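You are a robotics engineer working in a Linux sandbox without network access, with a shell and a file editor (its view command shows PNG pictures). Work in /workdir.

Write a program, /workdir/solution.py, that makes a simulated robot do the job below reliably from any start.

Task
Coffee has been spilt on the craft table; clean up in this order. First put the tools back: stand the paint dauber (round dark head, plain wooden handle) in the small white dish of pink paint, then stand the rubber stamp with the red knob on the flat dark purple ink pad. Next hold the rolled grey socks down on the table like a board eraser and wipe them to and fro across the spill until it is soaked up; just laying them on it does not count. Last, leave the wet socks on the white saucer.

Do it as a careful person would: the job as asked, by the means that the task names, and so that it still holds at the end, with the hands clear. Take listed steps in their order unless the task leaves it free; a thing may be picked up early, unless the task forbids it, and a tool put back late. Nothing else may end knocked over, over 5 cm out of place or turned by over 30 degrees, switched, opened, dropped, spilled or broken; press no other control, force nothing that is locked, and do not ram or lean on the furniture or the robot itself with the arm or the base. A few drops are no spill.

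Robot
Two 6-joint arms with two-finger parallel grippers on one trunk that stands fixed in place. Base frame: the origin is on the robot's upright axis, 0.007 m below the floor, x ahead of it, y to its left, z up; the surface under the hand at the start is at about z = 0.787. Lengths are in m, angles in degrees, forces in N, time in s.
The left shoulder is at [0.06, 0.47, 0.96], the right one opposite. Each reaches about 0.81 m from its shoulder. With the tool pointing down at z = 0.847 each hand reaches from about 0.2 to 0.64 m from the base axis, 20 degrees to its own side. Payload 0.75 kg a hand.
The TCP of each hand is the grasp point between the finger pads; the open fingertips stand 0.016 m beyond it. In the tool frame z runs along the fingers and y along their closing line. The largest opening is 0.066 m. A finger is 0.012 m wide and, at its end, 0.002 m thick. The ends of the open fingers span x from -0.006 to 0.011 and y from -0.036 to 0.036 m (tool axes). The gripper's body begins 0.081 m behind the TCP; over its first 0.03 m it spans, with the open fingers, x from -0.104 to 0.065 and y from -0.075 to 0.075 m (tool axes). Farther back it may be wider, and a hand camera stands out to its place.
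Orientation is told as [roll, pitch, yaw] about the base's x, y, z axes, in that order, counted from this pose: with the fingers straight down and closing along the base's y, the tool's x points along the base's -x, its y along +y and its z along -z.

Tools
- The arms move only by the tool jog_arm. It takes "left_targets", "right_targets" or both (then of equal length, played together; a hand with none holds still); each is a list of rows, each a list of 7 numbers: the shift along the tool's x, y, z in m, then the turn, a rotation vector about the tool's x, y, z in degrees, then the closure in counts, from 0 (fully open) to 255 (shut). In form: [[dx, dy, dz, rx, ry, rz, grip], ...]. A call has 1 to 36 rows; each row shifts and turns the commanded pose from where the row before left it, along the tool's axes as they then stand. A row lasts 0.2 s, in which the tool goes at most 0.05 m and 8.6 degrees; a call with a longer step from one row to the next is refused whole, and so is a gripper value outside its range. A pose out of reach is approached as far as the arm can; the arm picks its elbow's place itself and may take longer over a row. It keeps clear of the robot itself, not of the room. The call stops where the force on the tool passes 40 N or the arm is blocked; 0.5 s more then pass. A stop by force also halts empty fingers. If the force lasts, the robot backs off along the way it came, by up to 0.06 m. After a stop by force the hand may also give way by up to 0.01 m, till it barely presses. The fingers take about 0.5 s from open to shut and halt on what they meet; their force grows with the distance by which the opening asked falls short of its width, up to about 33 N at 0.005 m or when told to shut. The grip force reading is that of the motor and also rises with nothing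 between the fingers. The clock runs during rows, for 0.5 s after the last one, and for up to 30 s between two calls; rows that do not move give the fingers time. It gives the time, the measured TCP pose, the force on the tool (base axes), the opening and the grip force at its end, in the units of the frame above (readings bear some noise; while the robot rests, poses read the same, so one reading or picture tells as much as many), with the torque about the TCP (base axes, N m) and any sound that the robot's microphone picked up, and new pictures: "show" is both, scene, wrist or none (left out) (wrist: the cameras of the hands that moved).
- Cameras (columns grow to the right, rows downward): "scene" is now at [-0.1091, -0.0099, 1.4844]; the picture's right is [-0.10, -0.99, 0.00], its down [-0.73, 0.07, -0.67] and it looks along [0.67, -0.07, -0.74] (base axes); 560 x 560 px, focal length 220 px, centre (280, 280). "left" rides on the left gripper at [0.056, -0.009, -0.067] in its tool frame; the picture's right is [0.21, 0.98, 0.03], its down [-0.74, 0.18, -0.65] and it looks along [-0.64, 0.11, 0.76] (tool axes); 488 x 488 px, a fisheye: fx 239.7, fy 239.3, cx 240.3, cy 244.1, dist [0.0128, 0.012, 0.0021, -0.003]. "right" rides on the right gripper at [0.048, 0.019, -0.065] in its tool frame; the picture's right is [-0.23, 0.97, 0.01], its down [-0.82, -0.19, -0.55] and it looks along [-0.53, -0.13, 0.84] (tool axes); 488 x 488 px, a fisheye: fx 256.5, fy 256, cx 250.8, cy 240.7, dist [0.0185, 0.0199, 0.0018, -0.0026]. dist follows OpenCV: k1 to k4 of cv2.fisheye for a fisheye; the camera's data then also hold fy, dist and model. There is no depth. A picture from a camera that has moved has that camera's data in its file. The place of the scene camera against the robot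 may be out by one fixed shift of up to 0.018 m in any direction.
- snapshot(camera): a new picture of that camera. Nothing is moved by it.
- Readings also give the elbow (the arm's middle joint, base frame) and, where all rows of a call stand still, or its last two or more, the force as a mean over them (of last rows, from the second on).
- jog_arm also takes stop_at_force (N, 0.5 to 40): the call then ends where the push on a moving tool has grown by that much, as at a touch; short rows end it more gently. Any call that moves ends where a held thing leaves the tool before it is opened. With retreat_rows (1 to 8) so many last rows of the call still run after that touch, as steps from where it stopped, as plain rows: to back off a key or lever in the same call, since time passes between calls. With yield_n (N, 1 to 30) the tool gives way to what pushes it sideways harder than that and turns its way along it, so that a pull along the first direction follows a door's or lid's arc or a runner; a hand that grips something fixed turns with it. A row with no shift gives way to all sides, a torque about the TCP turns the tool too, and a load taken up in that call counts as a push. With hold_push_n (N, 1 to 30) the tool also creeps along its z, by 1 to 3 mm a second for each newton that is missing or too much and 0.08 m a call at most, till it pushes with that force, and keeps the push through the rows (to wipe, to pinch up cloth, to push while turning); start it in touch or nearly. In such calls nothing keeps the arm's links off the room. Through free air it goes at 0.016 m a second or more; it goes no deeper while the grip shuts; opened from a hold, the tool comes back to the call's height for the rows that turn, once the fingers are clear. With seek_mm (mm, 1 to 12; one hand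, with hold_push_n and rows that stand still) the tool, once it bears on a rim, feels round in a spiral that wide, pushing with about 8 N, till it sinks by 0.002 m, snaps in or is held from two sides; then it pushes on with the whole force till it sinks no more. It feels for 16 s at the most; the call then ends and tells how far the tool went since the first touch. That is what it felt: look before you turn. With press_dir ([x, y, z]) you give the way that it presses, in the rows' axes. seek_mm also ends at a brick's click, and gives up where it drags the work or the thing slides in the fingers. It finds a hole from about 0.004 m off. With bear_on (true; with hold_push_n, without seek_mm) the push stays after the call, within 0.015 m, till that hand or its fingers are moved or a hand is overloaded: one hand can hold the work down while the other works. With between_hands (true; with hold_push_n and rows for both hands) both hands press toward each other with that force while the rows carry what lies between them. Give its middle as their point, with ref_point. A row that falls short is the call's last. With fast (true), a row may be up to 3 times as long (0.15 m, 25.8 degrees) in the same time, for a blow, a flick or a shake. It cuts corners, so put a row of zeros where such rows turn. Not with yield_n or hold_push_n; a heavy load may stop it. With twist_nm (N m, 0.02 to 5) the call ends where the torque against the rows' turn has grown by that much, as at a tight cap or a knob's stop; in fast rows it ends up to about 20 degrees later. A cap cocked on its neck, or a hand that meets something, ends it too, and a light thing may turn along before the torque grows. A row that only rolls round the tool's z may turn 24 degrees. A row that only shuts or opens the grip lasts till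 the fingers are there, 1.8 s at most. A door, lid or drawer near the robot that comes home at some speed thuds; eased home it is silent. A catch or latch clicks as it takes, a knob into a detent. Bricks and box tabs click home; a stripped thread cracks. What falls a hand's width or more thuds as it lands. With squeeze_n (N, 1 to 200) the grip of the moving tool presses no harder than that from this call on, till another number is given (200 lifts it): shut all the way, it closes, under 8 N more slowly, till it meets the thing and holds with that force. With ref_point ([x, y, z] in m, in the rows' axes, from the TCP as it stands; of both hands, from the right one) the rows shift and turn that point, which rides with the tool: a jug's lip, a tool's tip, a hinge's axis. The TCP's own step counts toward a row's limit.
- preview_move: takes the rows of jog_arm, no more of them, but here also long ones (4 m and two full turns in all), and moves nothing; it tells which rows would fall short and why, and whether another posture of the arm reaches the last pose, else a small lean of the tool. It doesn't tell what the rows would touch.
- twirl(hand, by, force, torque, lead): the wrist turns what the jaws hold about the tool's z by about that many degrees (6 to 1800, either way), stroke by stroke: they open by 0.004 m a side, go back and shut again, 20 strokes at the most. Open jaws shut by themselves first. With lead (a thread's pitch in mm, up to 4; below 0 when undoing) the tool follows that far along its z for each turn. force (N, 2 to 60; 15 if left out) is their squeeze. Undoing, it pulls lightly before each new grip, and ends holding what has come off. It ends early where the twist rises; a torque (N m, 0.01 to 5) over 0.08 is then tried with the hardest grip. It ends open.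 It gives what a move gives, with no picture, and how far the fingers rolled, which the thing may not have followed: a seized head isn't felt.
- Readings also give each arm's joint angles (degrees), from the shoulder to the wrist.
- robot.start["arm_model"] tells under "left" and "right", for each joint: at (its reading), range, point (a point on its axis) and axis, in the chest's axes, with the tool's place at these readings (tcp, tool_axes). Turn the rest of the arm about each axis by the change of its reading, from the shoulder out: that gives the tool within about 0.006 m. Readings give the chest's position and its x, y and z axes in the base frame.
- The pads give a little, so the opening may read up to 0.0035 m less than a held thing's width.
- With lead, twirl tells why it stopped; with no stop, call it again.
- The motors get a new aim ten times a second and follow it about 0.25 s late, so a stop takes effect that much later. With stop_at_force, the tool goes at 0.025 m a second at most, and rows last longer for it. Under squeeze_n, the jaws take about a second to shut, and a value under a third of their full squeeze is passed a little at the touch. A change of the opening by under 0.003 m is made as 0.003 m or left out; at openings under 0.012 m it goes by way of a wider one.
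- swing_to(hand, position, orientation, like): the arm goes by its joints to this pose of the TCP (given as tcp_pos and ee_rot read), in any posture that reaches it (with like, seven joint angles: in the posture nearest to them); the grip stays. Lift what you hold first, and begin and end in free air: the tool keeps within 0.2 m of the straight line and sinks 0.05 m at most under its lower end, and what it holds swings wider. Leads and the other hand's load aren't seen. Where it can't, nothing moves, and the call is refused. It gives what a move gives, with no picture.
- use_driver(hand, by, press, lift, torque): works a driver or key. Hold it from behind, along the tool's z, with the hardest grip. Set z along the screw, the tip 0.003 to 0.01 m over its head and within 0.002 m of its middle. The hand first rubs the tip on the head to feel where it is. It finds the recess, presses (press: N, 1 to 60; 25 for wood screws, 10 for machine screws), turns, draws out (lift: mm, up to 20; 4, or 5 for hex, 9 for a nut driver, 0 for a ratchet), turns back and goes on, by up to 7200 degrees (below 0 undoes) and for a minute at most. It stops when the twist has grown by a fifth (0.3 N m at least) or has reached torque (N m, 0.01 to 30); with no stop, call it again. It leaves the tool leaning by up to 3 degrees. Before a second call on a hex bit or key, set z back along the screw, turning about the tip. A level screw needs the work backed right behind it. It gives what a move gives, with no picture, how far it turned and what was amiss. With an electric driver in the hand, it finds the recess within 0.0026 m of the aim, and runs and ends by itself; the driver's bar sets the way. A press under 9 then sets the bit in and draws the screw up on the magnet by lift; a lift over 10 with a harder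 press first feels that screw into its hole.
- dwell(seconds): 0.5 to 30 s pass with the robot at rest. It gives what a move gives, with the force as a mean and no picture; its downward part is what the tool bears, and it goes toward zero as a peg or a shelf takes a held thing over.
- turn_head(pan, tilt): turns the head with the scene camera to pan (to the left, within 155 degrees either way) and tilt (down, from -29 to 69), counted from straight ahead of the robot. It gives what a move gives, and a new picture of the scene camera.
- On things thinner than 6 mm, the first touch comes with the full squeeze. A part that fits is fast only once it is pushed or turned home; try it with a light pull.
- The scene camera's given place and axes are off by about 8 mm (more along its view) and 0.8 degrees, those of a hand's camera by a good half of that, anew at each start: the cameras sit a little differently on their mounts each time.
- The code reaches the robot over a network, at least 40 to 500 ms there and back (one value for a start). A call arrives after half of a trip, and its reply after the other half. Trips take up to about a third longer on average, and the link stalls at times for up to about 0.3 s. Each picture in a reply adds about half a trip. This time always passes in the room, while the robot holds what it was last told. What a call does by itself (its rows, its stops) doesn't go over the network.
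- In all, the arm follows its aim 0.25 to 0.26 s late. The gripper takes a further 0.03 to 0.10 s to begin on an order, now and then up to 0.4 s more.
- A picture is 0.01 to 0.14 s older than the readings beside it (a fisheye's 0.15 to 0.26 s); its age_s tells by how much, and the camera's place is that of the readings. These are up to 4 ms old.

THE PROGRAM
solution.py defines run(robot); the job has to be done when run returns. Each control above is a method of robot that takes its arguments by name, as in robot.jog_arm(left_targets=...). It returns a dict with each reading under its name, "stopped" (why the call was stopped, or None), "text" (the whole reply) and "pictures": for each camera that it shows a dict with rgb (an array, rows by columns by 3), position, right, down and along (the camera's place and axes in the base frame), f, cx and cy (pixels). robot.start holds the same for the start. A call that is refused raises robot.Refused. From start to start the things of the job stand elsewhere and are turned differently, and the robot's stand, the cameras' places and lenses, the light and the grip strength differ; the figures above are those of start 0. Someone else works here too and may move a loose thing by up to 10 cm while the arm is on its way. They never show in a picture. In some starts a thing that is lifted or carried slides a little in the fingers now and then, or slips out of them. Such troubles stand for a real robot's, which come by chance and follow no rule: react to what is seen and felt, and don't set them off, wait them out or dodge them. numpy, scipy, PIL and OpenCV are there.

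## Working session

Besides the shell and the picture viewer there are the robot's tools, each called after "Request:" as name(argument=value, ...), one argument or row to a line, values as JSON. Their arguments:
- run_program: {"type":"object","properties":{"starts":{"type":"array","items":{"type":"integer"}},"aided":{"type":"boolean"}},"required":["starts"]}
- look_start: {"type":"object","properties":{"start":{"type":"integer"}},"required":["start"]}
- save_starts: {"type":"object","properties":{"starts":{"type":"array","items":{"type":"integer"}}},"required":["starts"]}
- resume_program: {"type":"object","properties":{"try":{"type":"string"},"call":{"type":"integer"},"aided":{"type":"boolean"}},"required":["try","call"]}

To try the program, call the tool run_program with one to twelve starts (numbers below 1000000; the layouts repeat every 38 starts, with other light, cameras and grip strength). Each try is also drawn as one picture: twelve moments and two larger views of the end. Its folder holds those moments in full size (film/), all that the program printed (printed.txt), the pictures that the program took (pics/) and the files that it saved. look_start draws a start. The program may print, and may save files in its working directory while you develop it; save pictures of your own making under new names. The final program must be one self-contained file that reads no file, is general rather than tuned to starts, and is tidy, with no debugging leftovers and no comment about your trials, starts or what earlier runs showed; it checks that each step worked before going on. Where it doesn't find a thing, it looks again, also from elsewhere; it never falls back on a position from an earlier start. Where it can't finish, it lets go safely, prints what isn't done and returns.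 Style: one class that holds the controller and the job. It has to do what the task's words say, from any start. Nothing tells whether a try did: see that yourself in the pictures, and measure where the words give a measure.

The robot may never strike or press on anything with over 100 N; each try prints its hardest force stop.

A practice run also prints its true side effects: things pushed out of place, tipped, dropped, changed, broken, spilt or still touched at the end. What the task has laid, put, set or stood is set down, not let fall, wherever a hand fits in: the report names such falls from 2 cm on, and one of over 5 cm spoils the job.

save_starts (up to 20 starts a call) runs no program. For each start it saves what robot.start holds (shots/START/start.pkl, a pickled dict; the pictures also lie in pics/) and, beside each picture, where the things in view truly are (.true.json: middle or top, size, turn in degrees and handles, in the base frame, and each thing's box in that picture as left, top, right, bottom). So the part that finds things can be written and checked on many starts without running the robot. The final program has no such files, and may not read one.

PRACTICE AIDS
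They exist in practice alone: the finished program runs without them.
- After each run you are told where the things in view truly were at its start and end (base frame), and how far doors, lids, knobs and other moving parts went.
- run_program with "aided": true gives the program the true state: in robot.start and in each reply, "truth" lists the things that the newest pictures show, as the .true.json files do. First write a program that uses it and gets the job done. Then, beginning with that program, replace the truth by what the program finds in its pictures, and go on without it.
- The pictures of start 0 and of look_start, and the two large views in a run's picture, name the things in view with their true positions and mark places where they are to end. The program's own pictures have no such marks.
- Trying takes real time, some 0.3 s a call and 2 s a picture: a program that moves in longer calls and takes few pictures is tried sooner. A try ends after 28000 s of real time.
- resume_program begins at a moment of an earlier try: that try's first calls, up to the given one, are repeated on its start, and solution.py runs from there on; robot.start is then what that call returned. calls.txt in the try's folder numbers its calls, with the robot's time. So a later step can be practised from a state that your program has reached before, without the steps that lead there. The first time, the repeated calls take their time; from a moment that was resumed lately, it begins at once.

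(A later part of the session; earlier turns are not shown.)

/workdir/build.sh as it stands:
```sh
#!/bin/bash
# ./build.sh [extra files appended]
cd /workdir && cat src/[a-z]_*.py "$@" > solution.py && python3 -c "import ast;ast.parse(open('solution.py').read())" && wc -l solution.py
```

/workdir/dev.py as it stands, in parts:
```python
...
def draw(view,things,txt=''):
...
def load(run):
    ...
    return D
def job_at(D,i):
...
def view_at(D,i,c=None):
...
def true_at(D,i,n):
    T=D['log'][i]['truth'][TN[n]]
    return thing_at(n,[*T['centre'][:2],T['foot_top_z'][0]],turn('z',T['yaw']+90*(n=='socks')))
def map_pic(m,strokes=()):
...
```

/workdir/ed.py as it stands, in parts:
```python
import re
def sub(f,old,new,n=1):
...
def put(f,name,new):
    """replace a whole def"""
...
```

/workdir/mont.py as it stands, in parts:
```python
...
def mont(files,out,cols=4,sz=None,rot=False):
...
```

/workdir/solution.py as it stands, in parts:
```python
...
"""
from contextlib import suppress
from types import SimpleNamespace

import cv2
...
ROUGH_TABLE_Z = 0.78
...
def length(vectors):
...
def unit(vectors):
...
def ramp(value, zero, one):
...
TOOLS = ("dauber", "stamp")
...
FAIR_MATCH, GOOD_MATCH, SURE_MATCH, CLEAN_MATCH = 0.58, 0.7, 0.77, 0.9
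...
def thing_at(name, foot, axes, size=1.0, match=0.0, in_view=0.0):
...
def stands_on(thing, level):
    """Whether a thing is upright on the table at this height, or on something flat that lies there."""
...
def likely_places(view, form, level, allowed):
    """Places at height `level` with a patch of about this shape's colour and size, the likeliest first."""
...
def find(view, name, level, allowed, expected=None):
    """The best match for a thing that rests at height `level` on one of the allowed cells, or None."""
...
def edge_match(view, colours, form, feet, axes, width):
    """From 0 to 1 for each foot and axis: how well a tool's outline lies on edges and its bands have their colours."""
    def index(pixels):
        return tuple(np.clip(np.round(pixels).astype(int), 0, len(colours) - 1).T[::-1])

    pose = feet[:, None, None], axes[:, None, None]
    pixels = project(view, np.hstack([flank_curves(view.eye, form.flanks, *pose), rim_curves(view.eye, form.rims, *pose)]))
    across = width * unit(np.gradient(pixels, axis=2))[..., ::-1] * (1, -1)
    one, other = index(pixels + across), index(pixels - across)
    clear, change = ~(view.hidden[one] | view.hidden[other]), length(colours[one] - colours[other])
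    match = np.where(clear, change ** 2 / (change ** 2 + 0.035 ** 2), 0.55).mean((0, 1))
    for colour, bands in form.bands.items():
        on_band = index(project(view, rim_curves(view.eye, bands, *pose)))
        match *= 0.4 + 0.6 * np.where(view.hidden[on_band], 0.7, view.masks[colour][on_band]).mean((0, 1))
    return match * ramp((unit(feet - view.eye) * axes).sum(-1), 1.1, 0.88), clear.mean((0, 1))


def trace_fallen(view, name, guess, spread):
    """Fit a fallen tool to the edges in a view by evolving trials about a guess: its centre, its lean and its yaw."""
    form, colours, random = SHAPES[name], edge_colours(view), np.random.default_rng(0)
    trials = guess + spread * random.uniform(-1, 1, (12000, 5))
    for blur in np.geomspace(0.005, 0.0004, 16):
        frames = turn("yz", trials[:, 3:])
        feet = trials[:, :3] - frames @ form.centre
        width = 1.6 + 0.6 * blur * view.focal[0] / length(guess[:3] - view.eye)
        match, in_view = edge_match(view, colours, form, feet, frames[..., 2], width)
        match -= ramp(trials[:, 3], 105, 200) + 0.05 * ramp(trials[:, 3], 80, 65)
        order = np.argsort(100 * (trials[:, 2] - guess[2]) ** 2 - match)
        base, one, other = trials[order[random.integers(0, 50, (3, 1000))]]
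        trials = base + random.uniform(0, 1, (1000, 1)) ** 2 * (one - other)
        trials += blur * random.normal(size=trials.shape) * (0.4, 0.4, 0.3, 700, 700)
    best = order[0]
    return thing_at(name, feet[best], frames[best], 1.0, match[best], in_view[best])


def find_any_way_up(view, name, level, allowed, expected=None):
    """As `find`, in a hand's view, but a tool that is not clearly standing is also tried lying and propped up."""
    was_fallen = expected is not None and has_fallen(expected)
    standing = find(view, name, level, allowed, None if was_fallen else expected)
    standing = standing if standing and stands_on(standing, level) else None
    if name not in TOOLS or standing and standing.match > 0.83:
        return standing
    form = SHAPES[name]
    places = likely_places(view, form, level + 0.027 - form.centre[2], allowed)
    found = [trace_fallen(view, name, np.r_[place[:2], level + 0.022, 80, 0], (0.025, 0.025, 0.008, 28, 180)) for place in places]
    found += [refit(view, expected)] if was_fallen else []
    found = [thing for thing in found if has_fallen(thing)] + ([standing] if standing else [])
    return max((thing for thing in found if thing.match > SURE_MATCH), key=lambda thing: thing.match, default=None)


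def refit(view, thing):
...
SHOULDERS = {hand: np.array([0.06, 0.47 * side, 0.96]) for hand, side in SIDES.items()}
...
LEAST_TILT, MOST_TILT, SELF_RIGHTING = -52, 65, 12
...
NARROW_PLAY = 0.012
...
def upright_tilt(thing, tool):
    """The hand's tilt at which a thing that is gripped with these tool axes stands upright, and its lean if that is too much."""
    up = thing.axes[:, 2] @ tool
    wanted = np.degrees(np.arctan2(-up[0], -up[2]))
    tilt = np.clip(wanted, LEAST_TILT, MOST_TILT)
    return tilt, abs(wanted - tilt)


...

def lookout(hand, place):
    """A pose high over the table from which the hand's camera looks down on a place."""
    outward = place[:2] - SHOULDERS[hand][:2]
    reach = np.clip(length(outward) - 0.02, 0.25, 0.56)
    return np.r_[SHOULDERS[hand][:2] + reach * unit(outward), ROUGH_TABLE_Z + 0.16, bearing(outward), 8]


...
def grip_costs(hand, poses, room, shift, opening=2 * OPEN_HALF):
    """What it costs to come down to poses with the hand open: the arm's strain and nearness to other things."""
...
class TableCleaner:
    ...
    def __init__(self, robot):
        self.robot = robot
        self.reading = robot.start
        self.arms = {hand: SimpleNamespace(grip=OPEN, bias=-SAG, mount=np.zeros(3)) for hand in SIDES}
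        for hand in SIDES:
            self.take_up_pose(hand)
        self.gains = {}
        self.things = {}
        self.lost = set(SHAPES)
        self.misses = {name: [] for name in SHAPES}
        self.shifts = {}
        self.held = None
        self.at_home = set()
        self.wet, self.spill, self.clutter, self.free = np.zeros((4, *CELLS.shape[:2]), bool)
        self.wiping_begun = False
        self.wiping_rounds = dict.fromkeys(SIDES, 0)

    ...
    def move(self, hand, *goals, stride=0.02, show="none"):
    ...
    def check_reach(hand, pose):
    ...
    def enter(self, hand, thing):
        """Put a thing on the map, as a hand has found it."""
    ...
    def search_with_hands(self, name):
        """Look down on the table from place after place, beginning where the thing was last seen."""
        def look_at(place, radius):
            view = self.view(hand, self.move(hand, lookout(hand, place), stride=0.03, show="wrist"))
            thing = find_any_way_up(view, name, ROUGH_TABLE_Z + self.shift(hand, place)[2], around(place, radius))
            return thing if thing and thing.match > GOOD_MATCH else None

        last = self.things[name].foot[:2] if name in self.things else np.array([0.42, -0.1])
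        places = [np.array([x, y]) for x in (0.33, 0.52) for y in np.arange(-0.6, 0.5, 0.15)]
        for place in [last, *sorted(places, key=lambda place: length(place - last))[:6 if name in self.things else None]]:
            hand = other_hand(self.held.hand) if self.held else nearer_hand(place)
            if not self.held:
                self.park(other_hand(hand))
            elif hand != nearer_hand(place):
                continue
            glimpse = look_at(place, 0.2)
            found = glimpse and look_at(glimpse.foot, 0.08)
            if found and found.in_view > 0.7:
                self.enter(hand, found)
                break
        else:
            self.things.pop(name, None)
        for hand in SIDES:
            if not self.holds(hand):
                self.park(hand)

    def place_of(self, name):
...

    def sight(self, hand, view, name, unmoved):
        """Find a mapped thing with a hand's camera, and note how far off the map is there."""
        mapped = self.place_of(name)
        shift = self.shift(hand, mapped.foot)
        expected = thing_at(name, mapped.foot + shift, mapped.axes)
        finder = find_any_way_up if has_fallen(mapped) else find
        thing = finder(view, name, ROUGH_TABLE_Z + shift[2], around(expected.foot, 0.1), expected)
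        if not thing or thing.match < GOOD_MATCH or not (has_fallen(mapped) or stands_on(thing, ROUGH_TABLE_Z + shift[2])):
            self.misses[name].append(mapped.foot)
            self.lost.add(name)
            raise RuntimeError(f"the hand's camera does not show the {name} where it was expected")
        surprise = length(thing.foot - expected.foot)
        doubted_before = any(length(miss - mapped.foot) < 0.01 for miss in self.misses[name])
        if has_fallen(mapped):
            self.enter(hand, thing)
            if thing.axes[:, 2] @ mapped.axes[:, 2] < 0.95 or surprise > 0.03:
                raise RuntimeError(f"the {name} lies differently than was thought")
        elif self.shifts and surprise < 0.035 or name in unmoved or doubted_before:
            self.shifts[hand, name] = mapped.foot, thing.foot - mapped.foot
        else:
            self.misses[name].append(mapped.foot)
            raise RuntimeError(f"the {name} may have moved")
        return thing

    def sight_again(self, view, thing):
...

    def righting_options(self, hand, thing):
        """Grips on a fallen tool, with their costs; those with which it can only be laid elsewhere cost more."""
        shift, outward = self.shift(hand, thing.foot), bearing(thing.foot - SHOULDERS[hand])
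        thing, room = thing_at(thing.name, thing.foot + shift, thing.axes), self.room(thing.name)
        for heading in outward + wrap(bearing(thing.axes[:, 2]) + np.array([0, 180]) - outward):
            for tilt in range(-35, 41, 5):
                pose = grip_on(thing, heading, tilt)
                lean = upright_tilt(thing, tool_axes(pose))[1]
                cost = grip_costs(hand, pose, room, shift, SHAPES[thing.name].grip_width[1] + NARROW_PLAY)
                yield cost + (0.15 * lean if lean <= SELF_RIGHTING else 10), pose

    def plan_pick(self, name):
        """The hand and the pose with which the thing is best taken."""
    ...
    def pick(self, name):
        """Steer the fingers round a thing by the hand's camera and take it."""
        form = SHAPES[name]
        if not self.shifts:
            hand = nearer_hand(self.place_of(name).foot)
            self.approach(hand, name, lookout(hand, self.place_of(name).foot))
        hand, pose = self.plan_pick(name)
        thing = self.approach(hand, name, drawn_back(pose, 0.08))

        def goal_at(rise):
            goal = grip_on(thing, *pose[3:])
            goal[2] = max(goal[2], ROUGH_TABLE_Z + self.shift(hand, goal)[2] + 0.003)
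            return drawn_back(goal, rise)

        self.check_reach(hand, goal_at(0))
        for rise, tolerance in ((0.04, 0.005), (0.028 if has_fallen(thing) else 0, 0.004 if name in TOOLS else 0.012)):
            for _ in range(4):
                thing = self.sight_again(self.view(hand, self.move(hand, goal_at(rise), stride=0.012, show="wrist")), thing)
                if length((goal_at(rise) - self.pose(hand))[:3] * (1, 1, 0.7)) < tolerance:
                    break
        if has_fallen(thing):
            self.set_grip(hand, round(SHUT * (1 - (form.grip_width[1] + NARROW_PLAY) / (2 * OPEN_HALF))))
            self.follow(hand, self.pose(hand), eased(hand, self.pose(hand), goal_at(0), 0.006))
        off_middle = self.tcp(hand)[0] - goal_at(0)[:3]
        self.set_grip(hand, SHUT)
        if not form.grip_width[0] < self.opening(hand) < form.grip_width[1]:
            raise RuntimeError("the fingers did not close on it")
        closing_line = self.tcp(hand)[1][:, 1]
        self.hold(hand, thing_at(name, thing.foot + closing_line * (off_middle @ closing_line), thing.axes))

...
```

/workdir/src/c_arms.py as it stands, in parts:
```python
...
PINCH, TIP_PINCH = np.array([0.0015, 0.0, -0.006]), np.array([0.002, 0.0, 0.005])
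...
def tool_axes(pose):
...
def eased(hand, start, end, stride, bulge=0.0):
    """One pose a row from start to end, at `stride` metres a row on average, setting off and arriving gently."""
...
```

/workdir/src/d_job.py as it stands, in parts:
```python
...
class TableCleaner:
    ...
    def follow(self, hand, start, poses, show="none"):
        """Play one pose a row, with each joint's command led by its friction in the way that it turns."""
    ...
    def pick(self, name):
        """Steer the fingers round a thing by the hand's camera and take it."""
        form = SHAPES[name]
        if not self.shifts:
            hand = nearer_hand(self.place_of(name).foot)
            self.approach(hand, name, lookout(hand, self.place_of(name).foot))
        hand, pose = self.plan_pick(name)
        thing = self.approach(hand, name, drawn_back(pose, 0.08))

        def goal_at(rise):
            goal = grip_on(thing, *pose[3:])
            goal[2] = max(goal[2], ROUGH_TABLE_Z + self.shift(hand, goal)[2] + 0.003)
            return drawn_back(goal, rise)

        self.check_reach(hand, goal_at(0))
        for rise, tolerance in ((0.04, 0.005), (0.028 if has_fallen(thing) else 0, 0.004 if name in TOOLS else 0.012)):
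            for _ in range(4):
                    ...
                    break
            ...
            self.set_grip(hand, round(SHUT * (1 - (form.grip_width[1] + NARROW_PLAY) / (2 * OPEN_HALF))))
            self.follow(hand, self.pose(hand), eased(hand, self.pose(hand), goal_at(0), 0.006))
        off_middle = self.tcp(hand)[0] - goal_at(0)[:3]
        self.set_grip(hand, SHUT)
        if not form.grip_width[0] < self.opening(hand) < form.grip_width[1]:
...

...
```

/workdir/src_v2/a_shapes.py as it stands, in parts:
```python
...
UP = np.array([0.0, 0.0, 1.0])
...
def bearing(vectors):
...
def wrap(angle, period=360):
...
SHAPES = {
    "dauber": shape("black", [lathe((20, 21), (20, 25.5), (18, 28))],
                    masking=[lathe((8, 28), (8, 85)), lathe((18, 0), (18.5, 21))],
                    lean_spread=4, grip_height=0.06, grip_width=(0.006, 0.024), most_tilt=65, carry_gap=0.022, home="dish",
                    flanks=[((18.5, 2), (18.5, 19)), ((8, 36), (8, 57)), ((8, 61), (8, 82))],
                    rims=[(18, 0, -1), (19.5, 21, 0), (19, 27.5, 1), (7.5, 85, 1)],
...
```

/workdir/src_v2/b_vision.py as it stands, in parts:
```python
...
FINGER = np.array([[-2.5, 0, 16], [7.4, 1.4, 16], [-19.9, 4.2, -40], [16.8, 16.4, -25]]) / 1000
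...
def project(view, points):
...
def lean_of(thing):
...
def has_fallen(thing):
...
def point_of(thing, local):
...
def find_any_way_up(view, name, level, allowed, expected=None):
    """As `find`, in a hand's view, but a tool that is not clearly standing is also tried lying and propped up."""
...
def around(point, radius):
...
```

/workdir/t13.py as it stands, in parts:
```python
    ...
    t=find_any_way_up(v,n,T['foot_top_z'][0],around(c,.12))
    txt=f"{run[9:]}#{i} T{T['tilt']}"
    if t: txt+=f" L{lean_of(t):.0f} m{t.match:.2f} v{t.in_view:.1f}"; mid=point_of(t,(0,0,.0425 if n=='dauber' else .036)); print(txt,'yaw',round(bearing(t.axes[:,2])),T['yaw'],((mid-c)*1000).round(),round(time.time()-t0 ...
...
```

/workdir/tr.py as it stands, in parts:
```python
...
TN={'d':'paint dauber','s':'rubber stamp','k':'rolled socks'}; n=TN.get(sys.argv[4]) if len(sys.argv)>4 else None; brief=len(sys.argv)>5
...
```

View /workdir/v/a.png

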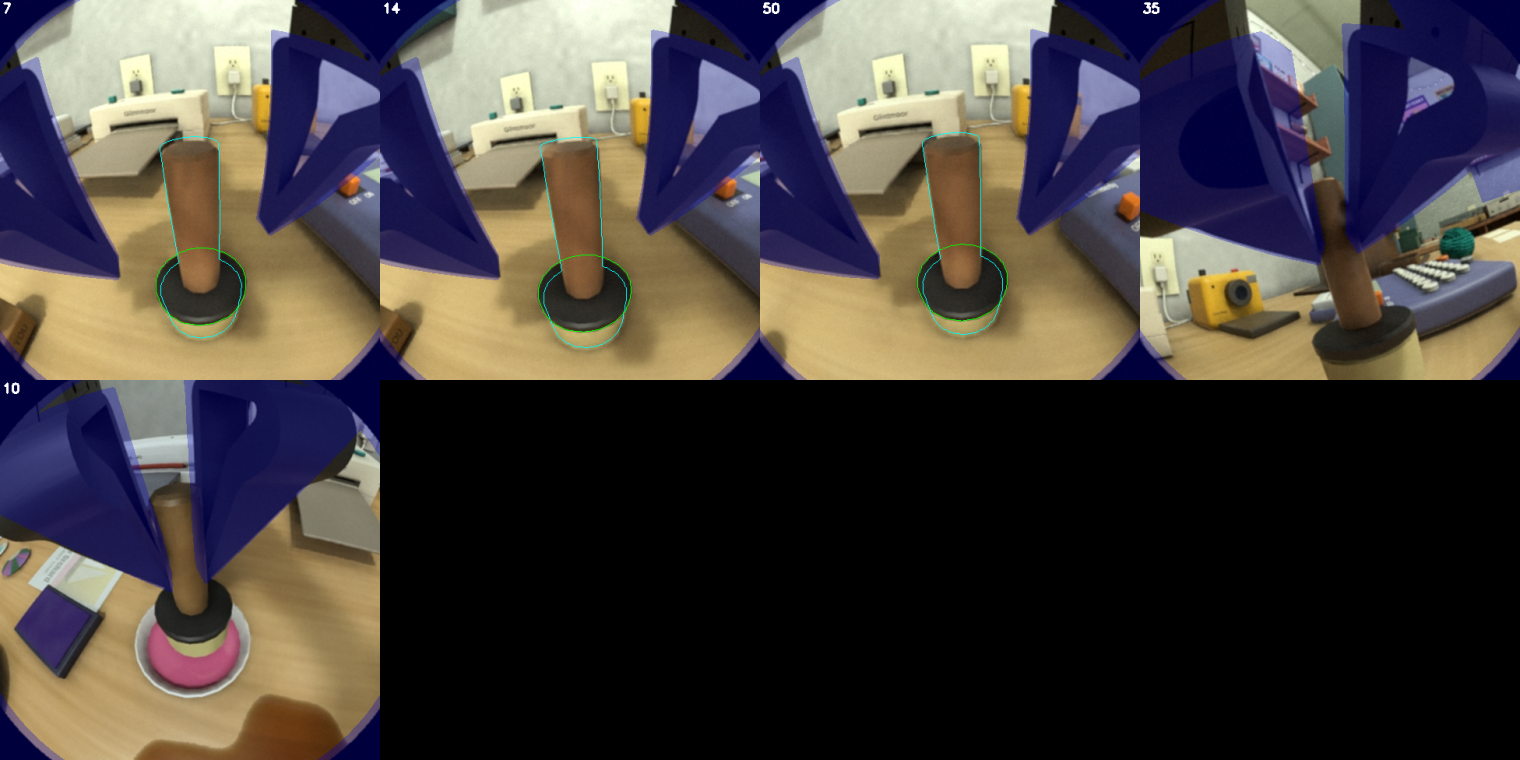

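```bash
cd /workdir && cat > e2.py <<'EOF'
from ed import *
put('c','grip_on','''
def handle_pinch(tilt):
    """A thin round handle squirts off the fingertips' edge, so it goes through their middle or else well clear of them."""
    at_tips = (FINGER[0, 2] - PINCH[2]) * np.tan(np.radians(tilt))
    return PINCH + (0.002 - at_tips if at_tips < 0.009 else max(0.015 - at_tips, 0), 0, 0)


def grip_on(thing, heading, tilt):
    """The pose that takes hold of a thing as it stands or lies, with the heading nearest to the given one."""
    height, pinch = SHAPES[thing.name].grip_height, handle_pinch(tilt) if thing.name == "dauber" else PINCH
    if has_fallen(thing):
        heading, height, pinch = heading + wrap(bearing(thing.axes[:, 2]) - heading, 180), height + 0.003, TIP_PINCH
    pose = np.r_[point_of(thing, height * UP), heading, tilt]
    pose[:3] -= tool_axes(pose) @ pinch
    return pose
''')
sub('d','''            self.follow(hand, self.pose(hand), eased(hand, self.pose(hand), goal_at(0), 0.006))
''','''            self.follow(hand, self.pose(hand), eased(hand, self.pose(hand), goal_at(0), 0.006))
            self.follow(hand, goal_at(0), [goal_at(0) + np.clip(goal_at(0) - self.pose(hand), -0.007, 0.007)])
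''')
EOF
python3 e2.py; ./build.sh debug_tail.py exp3.py
```

```text
1505 solution.py
```

Request:
run_program(
  starts=[0,3,5,46],
  aided=true,
)

```text
start 0: the program ran to its end; ended at 424 s after 127 calls; force stops 0; side effects: stamp thanks tipped; picture: runs/015_start0/film.png
truly, at the start (base frame, m): paint dauber middle [0.634, -0.067, 0.829], turned -115.0 degrees; dish of pink paint middle [0.568, 0.022, 0.799], turned 50.0 degrees; rubber stamp middle [0.571, -0.149, 0.823], turned 28.0 degrees; ink pad middle [0.518, 0.17, 0.795], turned 106.0 degrees; rolled socks middle [0.417, -0.185, 0.812], turned 110.0 degrees; saucer middle [0.358, 0.209, 0.796], turned -167.0 degrees; ticket in a laminating pouch middle [0.599, 0.216, 0.787], turned -178.0 degrees; badge blank with its print middle [0.555, 0.333, 0.789], turned 98.0 degrees; label maker q key middle [0.555, -0.322, 0.826], slid to -0.0 (shut 0.0, open 0.003); label maker a key middle [0.546, -0.343, 0.826], slid to -0.0 (shut 0.0, open 0.003); label maker z key middle [0.538, -0.364, 0.826], slid to -0.0 (shut 0.0, open 0.003); label maker power switch middle [0.592, -0.293, 0.829], slid to 0.0 (shut 0.0, open 0.014); label maker w key middle [0.568, -0.335, 0.826], slid to -0.0 (shut 0.0, open 0.003); label maker s key middle [0.559, -0.356, 0.826], slid to -0.0 (shut 0.0, open 0.003); label maker x key middle [0.551, -0.377, 0.826], slid to -0.0 (shut 0.0, open 0.003); label maker e key middle [0.58, -0.347, 0.826], slid to -0.0 (shut 0.0, open 0.003)
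truly, at the end (base frame, m): paint dauber middle [0.562, 0.022, 0.835], turned 101.0 degrees; dish of pink paint middle [0.568, 0.022, 0.799], turned 50.0 degrees; rubber stamp middle [0.383, 0.031, 0.808], turned 116.0 degrees; ink pad middle [0.518, 0.17, 0.795], turned 106.0 degrees; rolled socks middle [0.417, -0.185, 0.812], turned 110.0 degrees; saucer middle [0.358, 0.209, 0.796], turned -167.0 degrees; plywood door sign middle [0.4, 0.64, 0.793], turned -88.0 degrees; label maker x key middle [0.551, -0.377, 0.826], slid to -0.0 (shut 0.0, open 0.003); label maker c key middle [0.563, -0.39, 0.826], slid to -0.0 (shut 0.0, open 0.003); label maker a key middle [0.546, -0.343, 0.826], slid to -0.0 (shut 0.0, open 0.003); label maker v key middle [0.576, -0.403, 0.826], slid to -0.0 (shut 0.0, open 0.003); label maker s key middle [0.559, -0.356, 0.826], slid to -0.0 (shut 0.0, open 0.003); label maker d key middle [0.572, -0.369, 0.826], slid to -0.0 (shut 0.0, open 0.003); label maker b key middle [0.589, -0.415, 0.826], slid to -0.0 (shut 0.0, open 0.003); label maker q key middle [0.555, -0.322, 0.826], slid to -0.0 (shut 0.0, open 0.003); label maker f key middle [0.584, -0.381, 0.826], slid to -0.0 (shut 0.0, open 0.003)
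truly, parts that move: label maker q key slides from 0 (shut) to 3 (open) mm: -0 at the start, -0 to -0 on the way, -0 at the end; label maker a key slides from 0 (shut) to 3 (open) mm: -0 at the start, -0 to -0 on the way, -0 at the end; label maker z key slides from 0 (shut) to 3 (open) mm: -0 at the start, -0 to -0 on the way, -0 at the end; label maker power switch slides from 0 (shut) to 14 (open) mm: 0 at the start, 0 to 0 on the way, 0 at the end; label maker w key slides from 0 (shut) to 3 (open) mm: -0 at the start, -0 to -0 on the way, -0 at the end; label maker s key slides from 0 (shut) to 3 (open) mm: -0 at the start, -0 to -0 on the way, -0 at the end; label maker x key slides from 0 (shut) to 3 (open) mm: -0 at the start, -0 to -0 on the way, -0 at the end; label maker e key slides from 0 (shut) to 3 (open) mm: -0 at the start, -0 to -0 on the way, -0 at the end
dauber: it slipped out of the fingers
stamp: it slipped out of the fingers
stamp: the hand's camera does not show the stamp where it was expected
stamp: the stamp lies differently than was thought
stamp: the stamp lies differently than was thought
stamp: the hand's camera does not show the stamp where it was expected
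stamp: the hand's camera does not show the stamp where it was expected
stamp: the hand's camera does not show the stamp where it was expected
stamp: the hand's camera does not show the stamp where it was expected
stamp: the hand's camera does not show the stamp where it was expected
stamp: the hand's camera does not show the stamp where it was expected
Not done: the stamp not on the pad; the socks not on the saucer; the coffee not soaked up

start 3: the program ran to its end; ended at 299 s after 98 calls; force stops 0; side effects: stamp thanks tipped; picture: runs/015_start3/film.png
truly, at the start (base frame, m): paint dauber middle [0.455, -0.052, 0.824], turned -149.0 degrees; dish of pink paint middle [0.535, -0.052, 0.793], turned 69.0 degrees; rubber stamp middle [0.488, -0.193, 0.817], turned -71.0 degrees; ink pad middle [0.466, 0.09, 0.789], turned 75.0 degrees; rolled socks middle [0.311, -0.481, 0.806], turned 144.0 degrees; saucer middle [0.323, 0.069, 0.792], turned 77.0 degrees; label maker q key middle [0.474, -0.4, 0.82], slid to -0.0 (shut 0.0, open 0.003); label maker a key middle [0.459, -0.418, 0.82], slid to -0.0 (shut 0.0, open 0.003); label maker z key middle [0.444, -0.435, 0.82], slid to -0.0 (shut 0.0, open 0.003); label maker w key middle [0.482, -0.417, 0.82], slid to -0.0 (shut 0.0, open 0.003); label maker s key middle [0.467, -0.434, 0.82], slid to -0.0 (shut 0.0, open 0.003); label maker power switch middle [0.518, -0.385, 0.823], slid to 0.0 (shut 0.0, open 0.014); ticket in a laminating pouch middle [0.573, 0.123, 0.782], turned 175.0 degrees; label maker e key middle [0.489, -0.433, 0.82], slid to -0.0 (shut 0.0, open 0.003); label maker clear button middle [0.437, -0.475, 0.82], slid to -0.0 (shut 0.0, open 0.003); label maker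 d key middle [0.475, -0.45, 0.82], slid to -0.0 (shut 0.0, open 0.003)
truly, at the end (base frame, m): paint dauber middle [0.534, -0.055, 0.829], turned 99.0 degrees; dish of pink paint middle [0.535, -0.052, 0.793], turned 69.0 degrees; rubber stamp middle [0.61, -0.183, 0.802], turned 153.0 degrees; ink pad middle [0.466, 0.09, 0.789], turned 75.0 degrees; rolled socks middle [0.311, -0.481, 0.806], turned 144.0 degrees; saucer middle [0.323, 0.069, 0.792], turned 77.0 degrees; label maker clear button middle [0.437, -0.475, 0.82], slid to -0.0 (shut 0.0, open 0.003); label maker z key middle [0.444, -0.435, 0.82], slid to -0.0 (shut 0.0, open 0.003); label maker x key middle [0.452, -0.451, 0.82], slid to -0.0 (shut 0.0, open 0.003); label maker c key middle [0.46, -0.467, 0.82], slid to -0.0 (shut 0.0, open 0.003); label maker v key middle [0.468, -0.484, 0.82], slid to -0.0 (shut 0.0, open 0.003); label maker a key middle [0.459, -0.418, 0.82], slid to -0.0 (shut 0.0, open 0.003); label maker s key middle [0.467, -0.434, 0.82], slid to -0.0 (shut 0.0, open 0.003); label maker d key middle [0.475, -0.45, 0.82], slid to -0.0 (shut 0.0, open 0.003); label maker b key middle [0.476, -0.5, 0.82], slid to -0.0 (shut 0.0, open 0.003); label maker f key middle [0.483, -0.466, 0.82], slid to -0.0 (shut 0.0, open 0.003)
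truly, parts that move: label maker q key slides from 0 (shut) to 3 (open) mm: -0 at the start, -0 to -0 on the way, -0 at the end; label maker a key slides from 0 (shut) to 3 (open) mm: -0 at the start, -0 to -0 on the way, -0 at the end; label maker z key slides from 0 (shut) to 3 (open) mm: -0 at the start, -0 to -0 on the way, -0 at the end; label maker w key slides from 0 (shut) to 3 (open) mm: -0 at the start, -0 to -0 on the way, -0 at the end; label maker s key slides from 0 (shut) to 3 (open) mm: -0 at the start, -0 to -0 on the way, -0 at the end; label maker power switch slides from 0 (shut) to 14 (open) mm: 0 at the start, 0 to 0 on the way, 0 at the end; label maker e key slides from 0 (shut) to 3 (open) mm: -0 at the start, -0 to -0 on the way, -0 at the end; label maker clear button slides from 0 (shut) to 3 (open) mm: -0 at the start, -0 to -0 on the way, -0 at the end
dauber: it slipped out of the fingers
stamp: it slipped out of the fingers
stamp: the fingers did not close on it
stamp: the hand's camera does not show the stamp where it was expected
stamp: the hand's camera does not show the stamp where it was expected
stamp: the stamp lies differently than was thought
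stamp: the stamp lies differently than was thought
stamp: no way was found to reach it or its place
Not done: the stamp not on the pad; the socks not on the saucer; the coffee not soaked up

start 5: the program ran to its end; ended at 67 s after 22 calls; force stops 0; side effects: dauber tipped; picture: runs/015_start5/film.png
truly, at the start (base frame, m): paint dauber middle [0.526, -0.336, 0.818], turned 35.0 degrees; dish of pink paint middle [0.527, -0.067, 0.788], turned -83.0 degrees; rubber stamp middle [0.47, -0.225, 0.812], turned -1.0 degrees; ink pad middle [0.449, 0.057, 0.783], turned 72.0 degrees; rolled socks middle [0.297, -0.283, 0.801], turned 13.0 degrees; saucer middle [0.342, 0.168, 0.786], turned -22.0 degrees; label maker z key middle [0.506, -0.48, 0.815], slid to -0.0 (shut 0.0, open 0.003); label maker a key middle [0.522, -0.464, 0.815], slid to -0.0 (shut 0.0, open 0.003); label maker q key middle [0.538, -0.448, 0.815], slid to -0.0 (shut 0.0, open 0.003); label maker x key middle [0.512, -0.496, 0.815], slid to -0.0 (shut 0.0, open 0.003); label maker s key middle [0.529, -0.48, 0.815], slid to -0.0 (shut 0.0, open 0.003); label maker clear button middle [0.496, -0.519, 0.815], slid to -0.0 (shut 0.0, open 0.003); label maker w key middle [0.545, -0.464, 0.815], slid to -0.0 (shut 0.0, open 0.003); label maker c key middle [0.519, -0.513, 0.815], slid to -0.0 (shut 0.0, open 0.003); label maker d key middle [0.535, -0.497, 0.815], slid to -0.0 (shut 0.0, open 0.003); label maker e key middle [0.551, -0.481, 0.815], slid to -0.0 (shut 0.0, open 0.003)
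truly, at the end (base frame, m): paint dauber middle [0.596, -0.177, 0.795], turned 26.0 degrees; dish of pink paint middle [0.527, -0.067, 0.788], turned -83.0 degrees; rubber stamp middle [0.47, -0.225, 0.812], turned -1.0 degrees; ink pad middle [0.449, 0.057, 0.783], turned 72.0 degrees; rolled socks middle [0.297, -0.283, 0.801], turned 13.0 degrees; saucer middle [0.342, 0.168, 0.786], turned -22.0 degrees; plywood door sign middle [0.404, 0.534, 0.782], turned -93.0 degrees; label maker clear button middle [0.496, -0.519, 0.815], slid to -0.0 (shut 0.0, open 0.003); label maker z key middle [0.506, -0.48, 0.815], slid to -0.0 (shut 0.0, open 0.003); label maker x key middle [0.512, -0.496, 0.815], slid to -0.0 (shut 0.0, open 0.003); label maker a key middle [0.522, -0.464, 0.815], slid to -0.0 (shut 0.0, open 0.003); label maker c key middle [0.519, -0.513, 0.815], slid to -0.0 (shut 0.0, open 0.003); label maker s key middle [0.529, -0.48, 0.815], slid to -0.0 (shut 0.0, open 0.003); label maker v key middle [0.526, -0.53, 0.815], slid to -0.0 (shut 0.0, open 0.003); label maker d key middle [0.535, -0.497, 0.815], slid to -0.0 (shut 0.0, open 0.003); label maker q key middle [0.538, -0.448, 0.815], slid to -0.0 (shut 0.0, open 0.003)
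truly, parts that move: label maker z key slides from 0 (shut) to 3 (open) mm: -0 at the start, -0 to -0 on the way, -0 at the end; label maker a key slides from 0 (shut) to 3 (open) mm: -0 at the start, -0 to -0 on the way, -0 at the end; label maker q key slides from 0 (shut) to 3 (open) mm: -0 at the start, -0 to -0 on the way, -0 at the end; label maker x key slides from 0 (shut) to 3 (open) mm: -0 at the start, -0 to -0 on the way, -0 at the end; label maker s key slides from 0 (shut) to 3 (open) mm: -0 at the start, -0 to -0 on the way, -0 at the end; label maker clear button slides from 0 (shut) to 3 (open) mm: -0 at the start, -0 to -0 on the way, -0 at the end; label maker w key slides from 0 (shut) to 3 (open) mm: -0 at the start, -0 to -0 on the way, -0 at the end; label maker c key slides from 0 (shut) to 3 (open) mm: -0 at the start, -0 to -0 on the way, -0 at the end
dauber: it slipped out of the fingers
dauber: no way was found to reach it or its place
dauber: no way was found to reach it or its place
dauber: no way was found to reach it or its place
Not done: the dauber not on the dish; the stamp not on the pad; the socks not on the saucer; the coffee not soaked up

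start 46: the program ran to its end; ended at 222 s after 82 calls; force stops 0; side effects: stamp thanks tipped; picture: runs/015_start46/film.png
truly, at the start (base frame, m): paint dauber middle [0.537, -0.087, 0.824], turned 172.0 degrees; dish of pink paint middle [0.469, 0.026, 0.794], turned 156.0 degrees; rubber stamp middle [0.439, -0.227, 0.818], turned 79.0 degrees; ink pad middle [0.466, 0.151, 0.789], turned 75.0 degrees; rolled socks middle [0.264, -0.301, 0.807], turned -157.0 degrees; saucer middle [0.328, 0.158, 0.791], turned -17.0 degrees; gift card middle [0.312, -0.768, 0.782], turned -97.0 degrees; ticket in a laminating pouch middle [0.577, 0.162, 0.782], turned 175.0 degrees; yarn ball middle [0.491, -0.663, 0.817], turned 20.0 degrees; rubber stamp middle [0.465, -0.862, 0.818], turned -95.0 degrees; gift card middle [0.298, -0.928, 0.782], turned -92.0 degrees; knitting mill yarn guide middle [0.616, -0.787, 0.964], slid to 0.0 (shut 0.0, open 0.014); badge blank with its print middle [0.599, 0.277, 0.784], turned 79.0 degrees; label maker clear button middle [0.458, -0.44, 0.82], slid to -0.0 (shut 0.0, open 0.003); badge blank with its print middle [0.624, 0.362, 0.784], turned 115.0 degrees; label maker x key middle [0.468, -0.414, 0.82], slid to -0.0 (shut 0.0, open 0.003)
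truly, at the end (base frame, m): paint dauber middle [0.474, 0.026, 0.829], turned 165.0 degrees; dish of pink paint middle [0.469, 0.026, 0.794], turned 156.0 degrees; rubber stamp middle [0.551, -0.091, 0.797], turned -132.0 degrees; ink pad middle [0.466, 0.151, 0.789], turned 75.0 degrees; rolled socks middle [0.264, -0.301, 0.807], turned -157.0 degrees; saucer middle [0.328, 0.158, 0.791], turned -17.0 degrees; label maker clear button middle [0.458, -0.44, 0.82], slid to -0.0 (shut 0.0, open 0.003); label maker x key middle [0.468, -0.414, 0.82], slid to -0.0 (shut 0.0, open 0.003); label maker c key middle [0.479, -0.428, 0.82], slid to -0.0 (shut 0.0, open 0.003); label maker v key middle [0.49, -0.442, 0.82], slid to -0.0 (shut 0.0, open 0.003); label maker d key middle [0.49, -0.408, 0.82], slid to -0.0 (shut 0.0, open 0.003); label maker b key middle [0.501, -0.456, 0.82], slid to -0.0 (shut 0.0, open 0.003); label maker f key middle [0.501, -0.422, 0.82], slid to -0.0 (shut 0.0, open 0.003); label maker print button middle [0.508, -0.503, 0.82], slid to -0.0 (shut 0.0, open 0.003); label maker n key middle [0.513, -0.47, 0.82], slid to -0.0 (shut 0.0, open 0.003); label maker g key middle [0.512, -0.436, 0.82], slid to -0.0 (shut 0.0, open 0.003)
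truly, parts that move: knitting mill yarn guide slides from 0 (shut) to 14 (open) mm: 0 at the start, 0 to 0 on the way, 0 at the end; label maker clear button slides from 0 (shut) to 3 (open) mm: -0 at the start, -0 to -0 on the way, -0 at the end; label maker x key slides from 0 (shut) to 3 (open) mm: -0 at the start, -0 to -0 on the way, -0 at the end; label maker z key slides from 0 (shut) to 3 (open) mm: -0 at the start, -0 to -0 on the way, -0 at the end; label maker a key slides from 0 (shut) to 3 (open) mm: -0 at the start, -0 to -0 on the way, -0 at the end; label maker s key slides from 0 (shut) to 3 (open) mm: -0 at the start, -0 to -0 on the way, -0 at the end; label maker q key slides from 0 (shut) to 3 (open) mm: -0 at the start, -0 to -0 on the way, -0 at the end; label maker w key slides from 0 (shut) to 3 (open) mm: -0 at the start, -0 to -0 on the way, -0 at the end
dauber: it slipped out of the fingers
stamp: it slipped out of the fingers
stamp: no way was found to reach it or its place
stamp: no way was found to reach it or its place
stamp: no way was found to reach it or its place
Not done: the stamp not on the pad; the socks not on the saucer; the coffee not soaked up
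```

```bash
cd /workdir && cat > t27.py <<'EOF'
from dev import *
ims=[]
for run,n,N in (('015_start0','stamp',10),('015_start3','stamp',10)):
    D=load(run); k=0
    for i,e in enumerate(D['log']):
        T=e['truth'][TN[n]]; c=[c for c in e['pics'] if c!='scene']
        if T['tilt']<60 or not c or k>=N: continue
        v=view_at(D,i,c[0]); t=find_any_way_up(v,n,T['foot_top_z'][0],around(np.array(T['centre']),.12)); k+=1
        x,y=project(v,np.array(T['centre'])).astype(int); x,y=np.clip([487-x,487-y],110,378)
        im=draw(v,[t])[y-110:y+110,x-110:x+110].copy()
        cv2.putText(im,f"{i} T{T['tilt']} "+(f"m{t.match:.2f} l{lean_of(t):.0f} b{bearing(t.axes[:,2]):.0f}" if t else '-'),(2,12),0,.4,(255,255,255),1); ims.append(im)
mont(ims,'v/a.png',5,290)
EOF
python3 t27.py; python3 tr.py 015_start0 74 96 s b | grep -v scene
```

```text
#74 t198.0 > let_go T[.383 .031 .808] 107
xx deliver ('it slipped out of the fingers')
#75 t199.6 > survey
#77 t204.9 > search_with_hands stamp
#80 t216.9 > pick stamp
#80 plan_pick = (left [.381 .009 .828 -126 2. ])
xx pick ("the hand's camera does not show the stamp where it was expected")
#81 t224.6 > survey
#83 t231.6 > search_with_hands stamp
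#86 t244.7 > pick stamp
#86 plan_pick = (right [.382 .015 .812 -64 -35. ])
xx pick ('the stamp lies differently than was thought')
#87 t249.9 > survey
#89 t255.6 > pick stamp
#89 plan_pick = (left [.408 .03 .809 -62 -5. ])
xx pick ('the stamp lies differently than was thought')
#90 t261.3 > survey
#92 t266.5 > search_with_hands stamp
#95 t278.2 > pick stamp
#95 plan_pick = (left [.387 .019 .828 -125 2. ])
xx pick ("the hand's camera does not show the stamp where it was expected")
#96 t285.9 > survey
```

View /workdir/v/a.png

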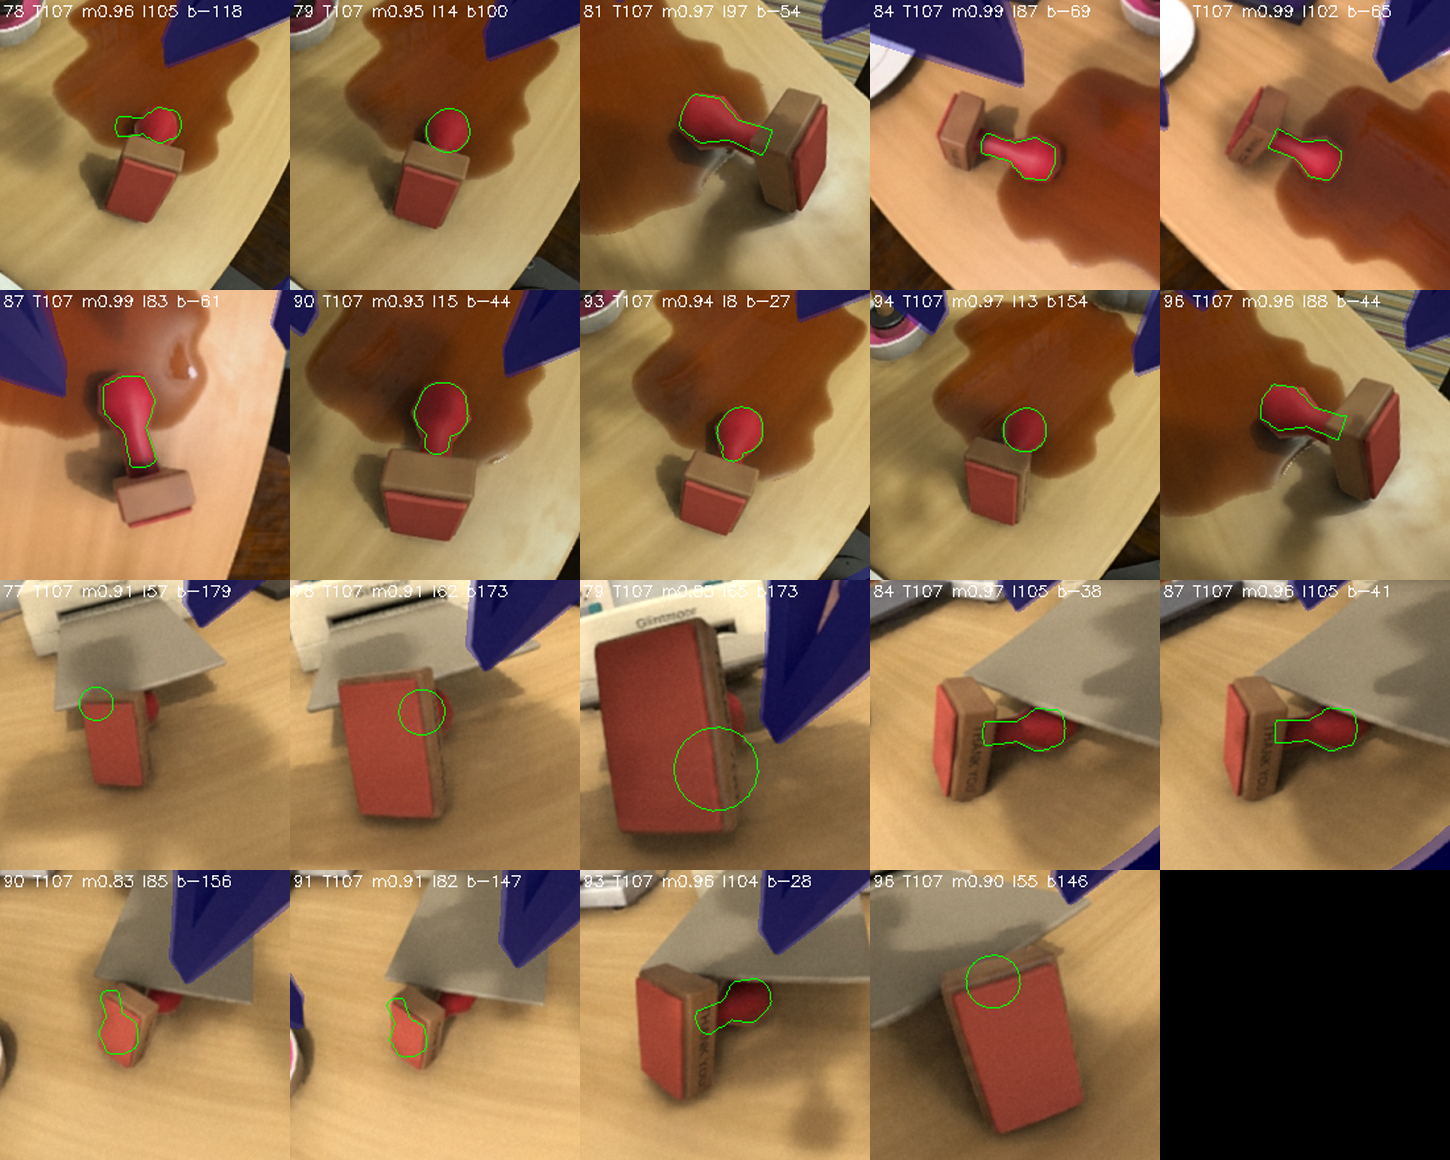

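```bash
cd /workdir && cat > e2.py <<'EOF'
from ed import *
sub('b','''ramp((unit(feet - view.eye) * axes).sum(-1), 1.1, 0.88)''','''ramp(np.abs((unit(feet - view.eye) * axes).sum(-1)), 1.15, 0.9)''')
sub('b','''0.05 * ramp(trials[:, 3], 80, 65)''','''0.05 * ramp(trials[:, 3], 92, 70)''')
put('b','find_any_way_up','''
def find_any_way_up(view, name, level, allowed, expected=None):
    """As `find`, in a hand's view, but a tool that is not as expected is also tried lying and propped up."""
    if expected and has_fallen(expected):
        still_lying = refit(view, expected)
        return still_lying if still_lying.match > SURE_MATCH else find_any_way_up(view, name, level, allowed)
    standing = find(view, name, level, allowed, expected)
    standing = standing if standing and stands_on(standing, level) else None
    if name not in TOOLS or standing and standing.match > (GOOD_MATCH if expected else 0.83):
        return standing
    places = likely_places(view, SHAPES[name], level + 0.027 - SHAPES[name].centre[2], allowed)
    found = [trace_fallen(view, name, np.r_[place[:2], level + 0.022, 80, 0], (0.025, 0.025, 0.008, 28, 180)) for place in places]
    found = [thing for thing in found if has_fallen(thing)] + ([standing] if standing else [])
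    return max((thing for thing in found if thing.match > SURE_MATCH), key=lambda thing: thing.match, default=None)
''')
put('d','sight','''
    def sight(self, hand, view, name, unmoved):
        """Find a mapped thing with a hand's camera, and note how far off the map is there."""
        mapped = self.place_of(name)
        shift = self.shift(hand, mapped.foot)
        expected = thing_at(name, mapped.foot + shift, mapped.axes)
        thing = find_any_way_up(view, name, ROUGH_TABLE_Z + shift[2], around(expected.foot, 0.1), expected)
        if not thing or thing.match < GOOD_MATCH or has_fallen(thing) and name not in self.handled:
            self.misses[name].append(mapped.foot)
            self.lost.add(name)
            raise RuntimeError(f"the hand's camera does not show the {name} where it was expected")
        surprise = length(thing.foot - expected.foot)
        doubted_before = any(length(miss - mapped.foot) < 0.01 for miss in self.misses[name])
        if has_fallen(mapped) or has_fallen(thing):
            self.enter(hand, thing)
            if thing.axes[:, 2] @ mapped.axes[:, 2] < 0.92 or surprise > 0.035:
                raise RuntimeError(f"the {name} lies differently than was thought")
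        elif self.shifts and surprise < 0.035 or name in unmoved or doubted_before:
            self.shifts[hand, name] = mapped.foot, thing.foot - mapped.foot
        else:
            self.misses[name].append(mapped.foot)
            raise RuntimeError(f"the {name} may have moved")
        return thing
''')
sub('d','''        self.at_home = set()
''','''        self.handled, self.at_home = set(), set()
''')
sub('d','''        self.check_reach(hand, goal_at(0))
''','''        self.check_reach(hand, goal_at(0))
        self.handled.add(name)
''')
sub('c','''np.clip(length(outward) - 0.02, 0.25, 0.56)''','''np.clip(length(outward) + beyond, 0.25, 0.57)''')
sub('c','''def lookout(hand, place):
    """A pose high over the table from which the hand's camera looks down on a place."""''','''def lookout(hand, place, beyond=-0.02):
    """A pose high over the table from which the hand's camera looks down on a place, the steeper the more `beyond` it."""''')
sub('d','''        def look_at(place, radius):
            view = self.view(hand, self.move(hand, lookout(hand, place), stride=0.03, show="wrist"))''','''        def look_at(place, radius, beyond):
            view = self.view(hand, self.move(hand, lookout(hand, place, beyond), stride=0.03, show="wrist"))''')
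sub('d','''look_at(place, 0.2)''','''look_at(place, 0.2, -0.02)''')
sub('d','''look_at(glimpse.foot, 0.08)''','''look_at(point_of(glimpse, SHAPES[name].centre), 0.08, 0.05)''')
put('c','grip_on','''
def grip_on(thing, heading, tilt):
    """The pose that takes hold of a thing as it stands or lies; a heading nearly along a lying tool is made exact."""
    height, pinch = SHAPES[thing.name].grip_height, handle_pinch(tilt) if thing.name == "dauber" else PINCH
    if has_fallen(thing):
        askew = wrap(bearing(thing.axes[:, 2]) - heading, 180)
        heading, height, pinch = heading + askew * (abs(askew) < 20), height + 0.003, TIP_PINCH
    pose = np.r_[point_of(thing, height * UP), heading, tilt]
    pose[:3] -= tool_axes(pose) @ pinch
    return pose
''')
sub('c','''    return tilt, abs(wanted - tilt)''','''    return tilt, max(abs(wanted - tilt), np.degrees(abs(up[1])) - 8)''')
put('d','righting_options','''
    def righting_options(self, hand, thing):
        """Grips on a fallen tool, with their costs; those with which it can only be laid elsewhere cost more."""
        shift, outward = self.shift(hand, thing.foot), bearing(thing.foot - SHOULDERS[hand])
        thing, room = thing_at(thing.name, thing.foot + shift, thing.axes), self.room(thing.name)
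        for end, askew, tilt in product((0, 180), (0, -35, 35, -50, 50), range(-35, 41, 5)):
            pose = grip_on(thing, outward + wrap(bearing(thing.axes[:, 2]) + end + askew - outward), tilt)
            lean = upright_tilt(thing, tool_axes(pose))[1]
            cost = grip_costs(hand, pose, room, shift, SHAPES[thing.name].grip_width[1] + NARROW_PLAY)
            yield cost + (0.15 * lean if lean <= SELF_RIGHTING else 10 + abs(askew) / 5), pose
''')
sub('a','''from contextlib import suppress
''','''from contextlib import suppress
from itertools import product
''')
EOF
python3 e2.py; ./build.sh debug_tail.py; python3 -m pyflakes solution.py 2>&1 | head -5; python3 - <<'EOF'
from dev import *
for run,n in (('014_start44','dauber'),('015_start5','dauber'),('015_start46','stamp')):
    D=load(run); m=[m for m in D['maps'] if len(m)>2][-1]; j=job_at(D,m[0]); _,j.wet,j.spill,j.clutter,j.free,j.things=m; j.lost=set()
    t=j.things[n]; print(run,t.foot,bearing(t.axes[:,2]),j.plan_pick(n))
EOF
```

```text
1478 solution.py
python3.13: No module named pyflakes
014_start44 [ 0.691 -0.201  0.808] 140.52737019370304 ('right', array([ 0.642, -0.162,  0.799, 10.527, 30.   ]))
015_start5 [ 0.566 -0.125  0.8  ] -66.16508192209409 ('right', array([ 0.592, -0.183,  0.803, 78.835, 25.   ]))
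015_start46 [ 0.593 -0.132  0.811] 131.50426372174178 ('right', array([ 0.557, -0.093,  0.807, 96.504, 35.   ]))
```

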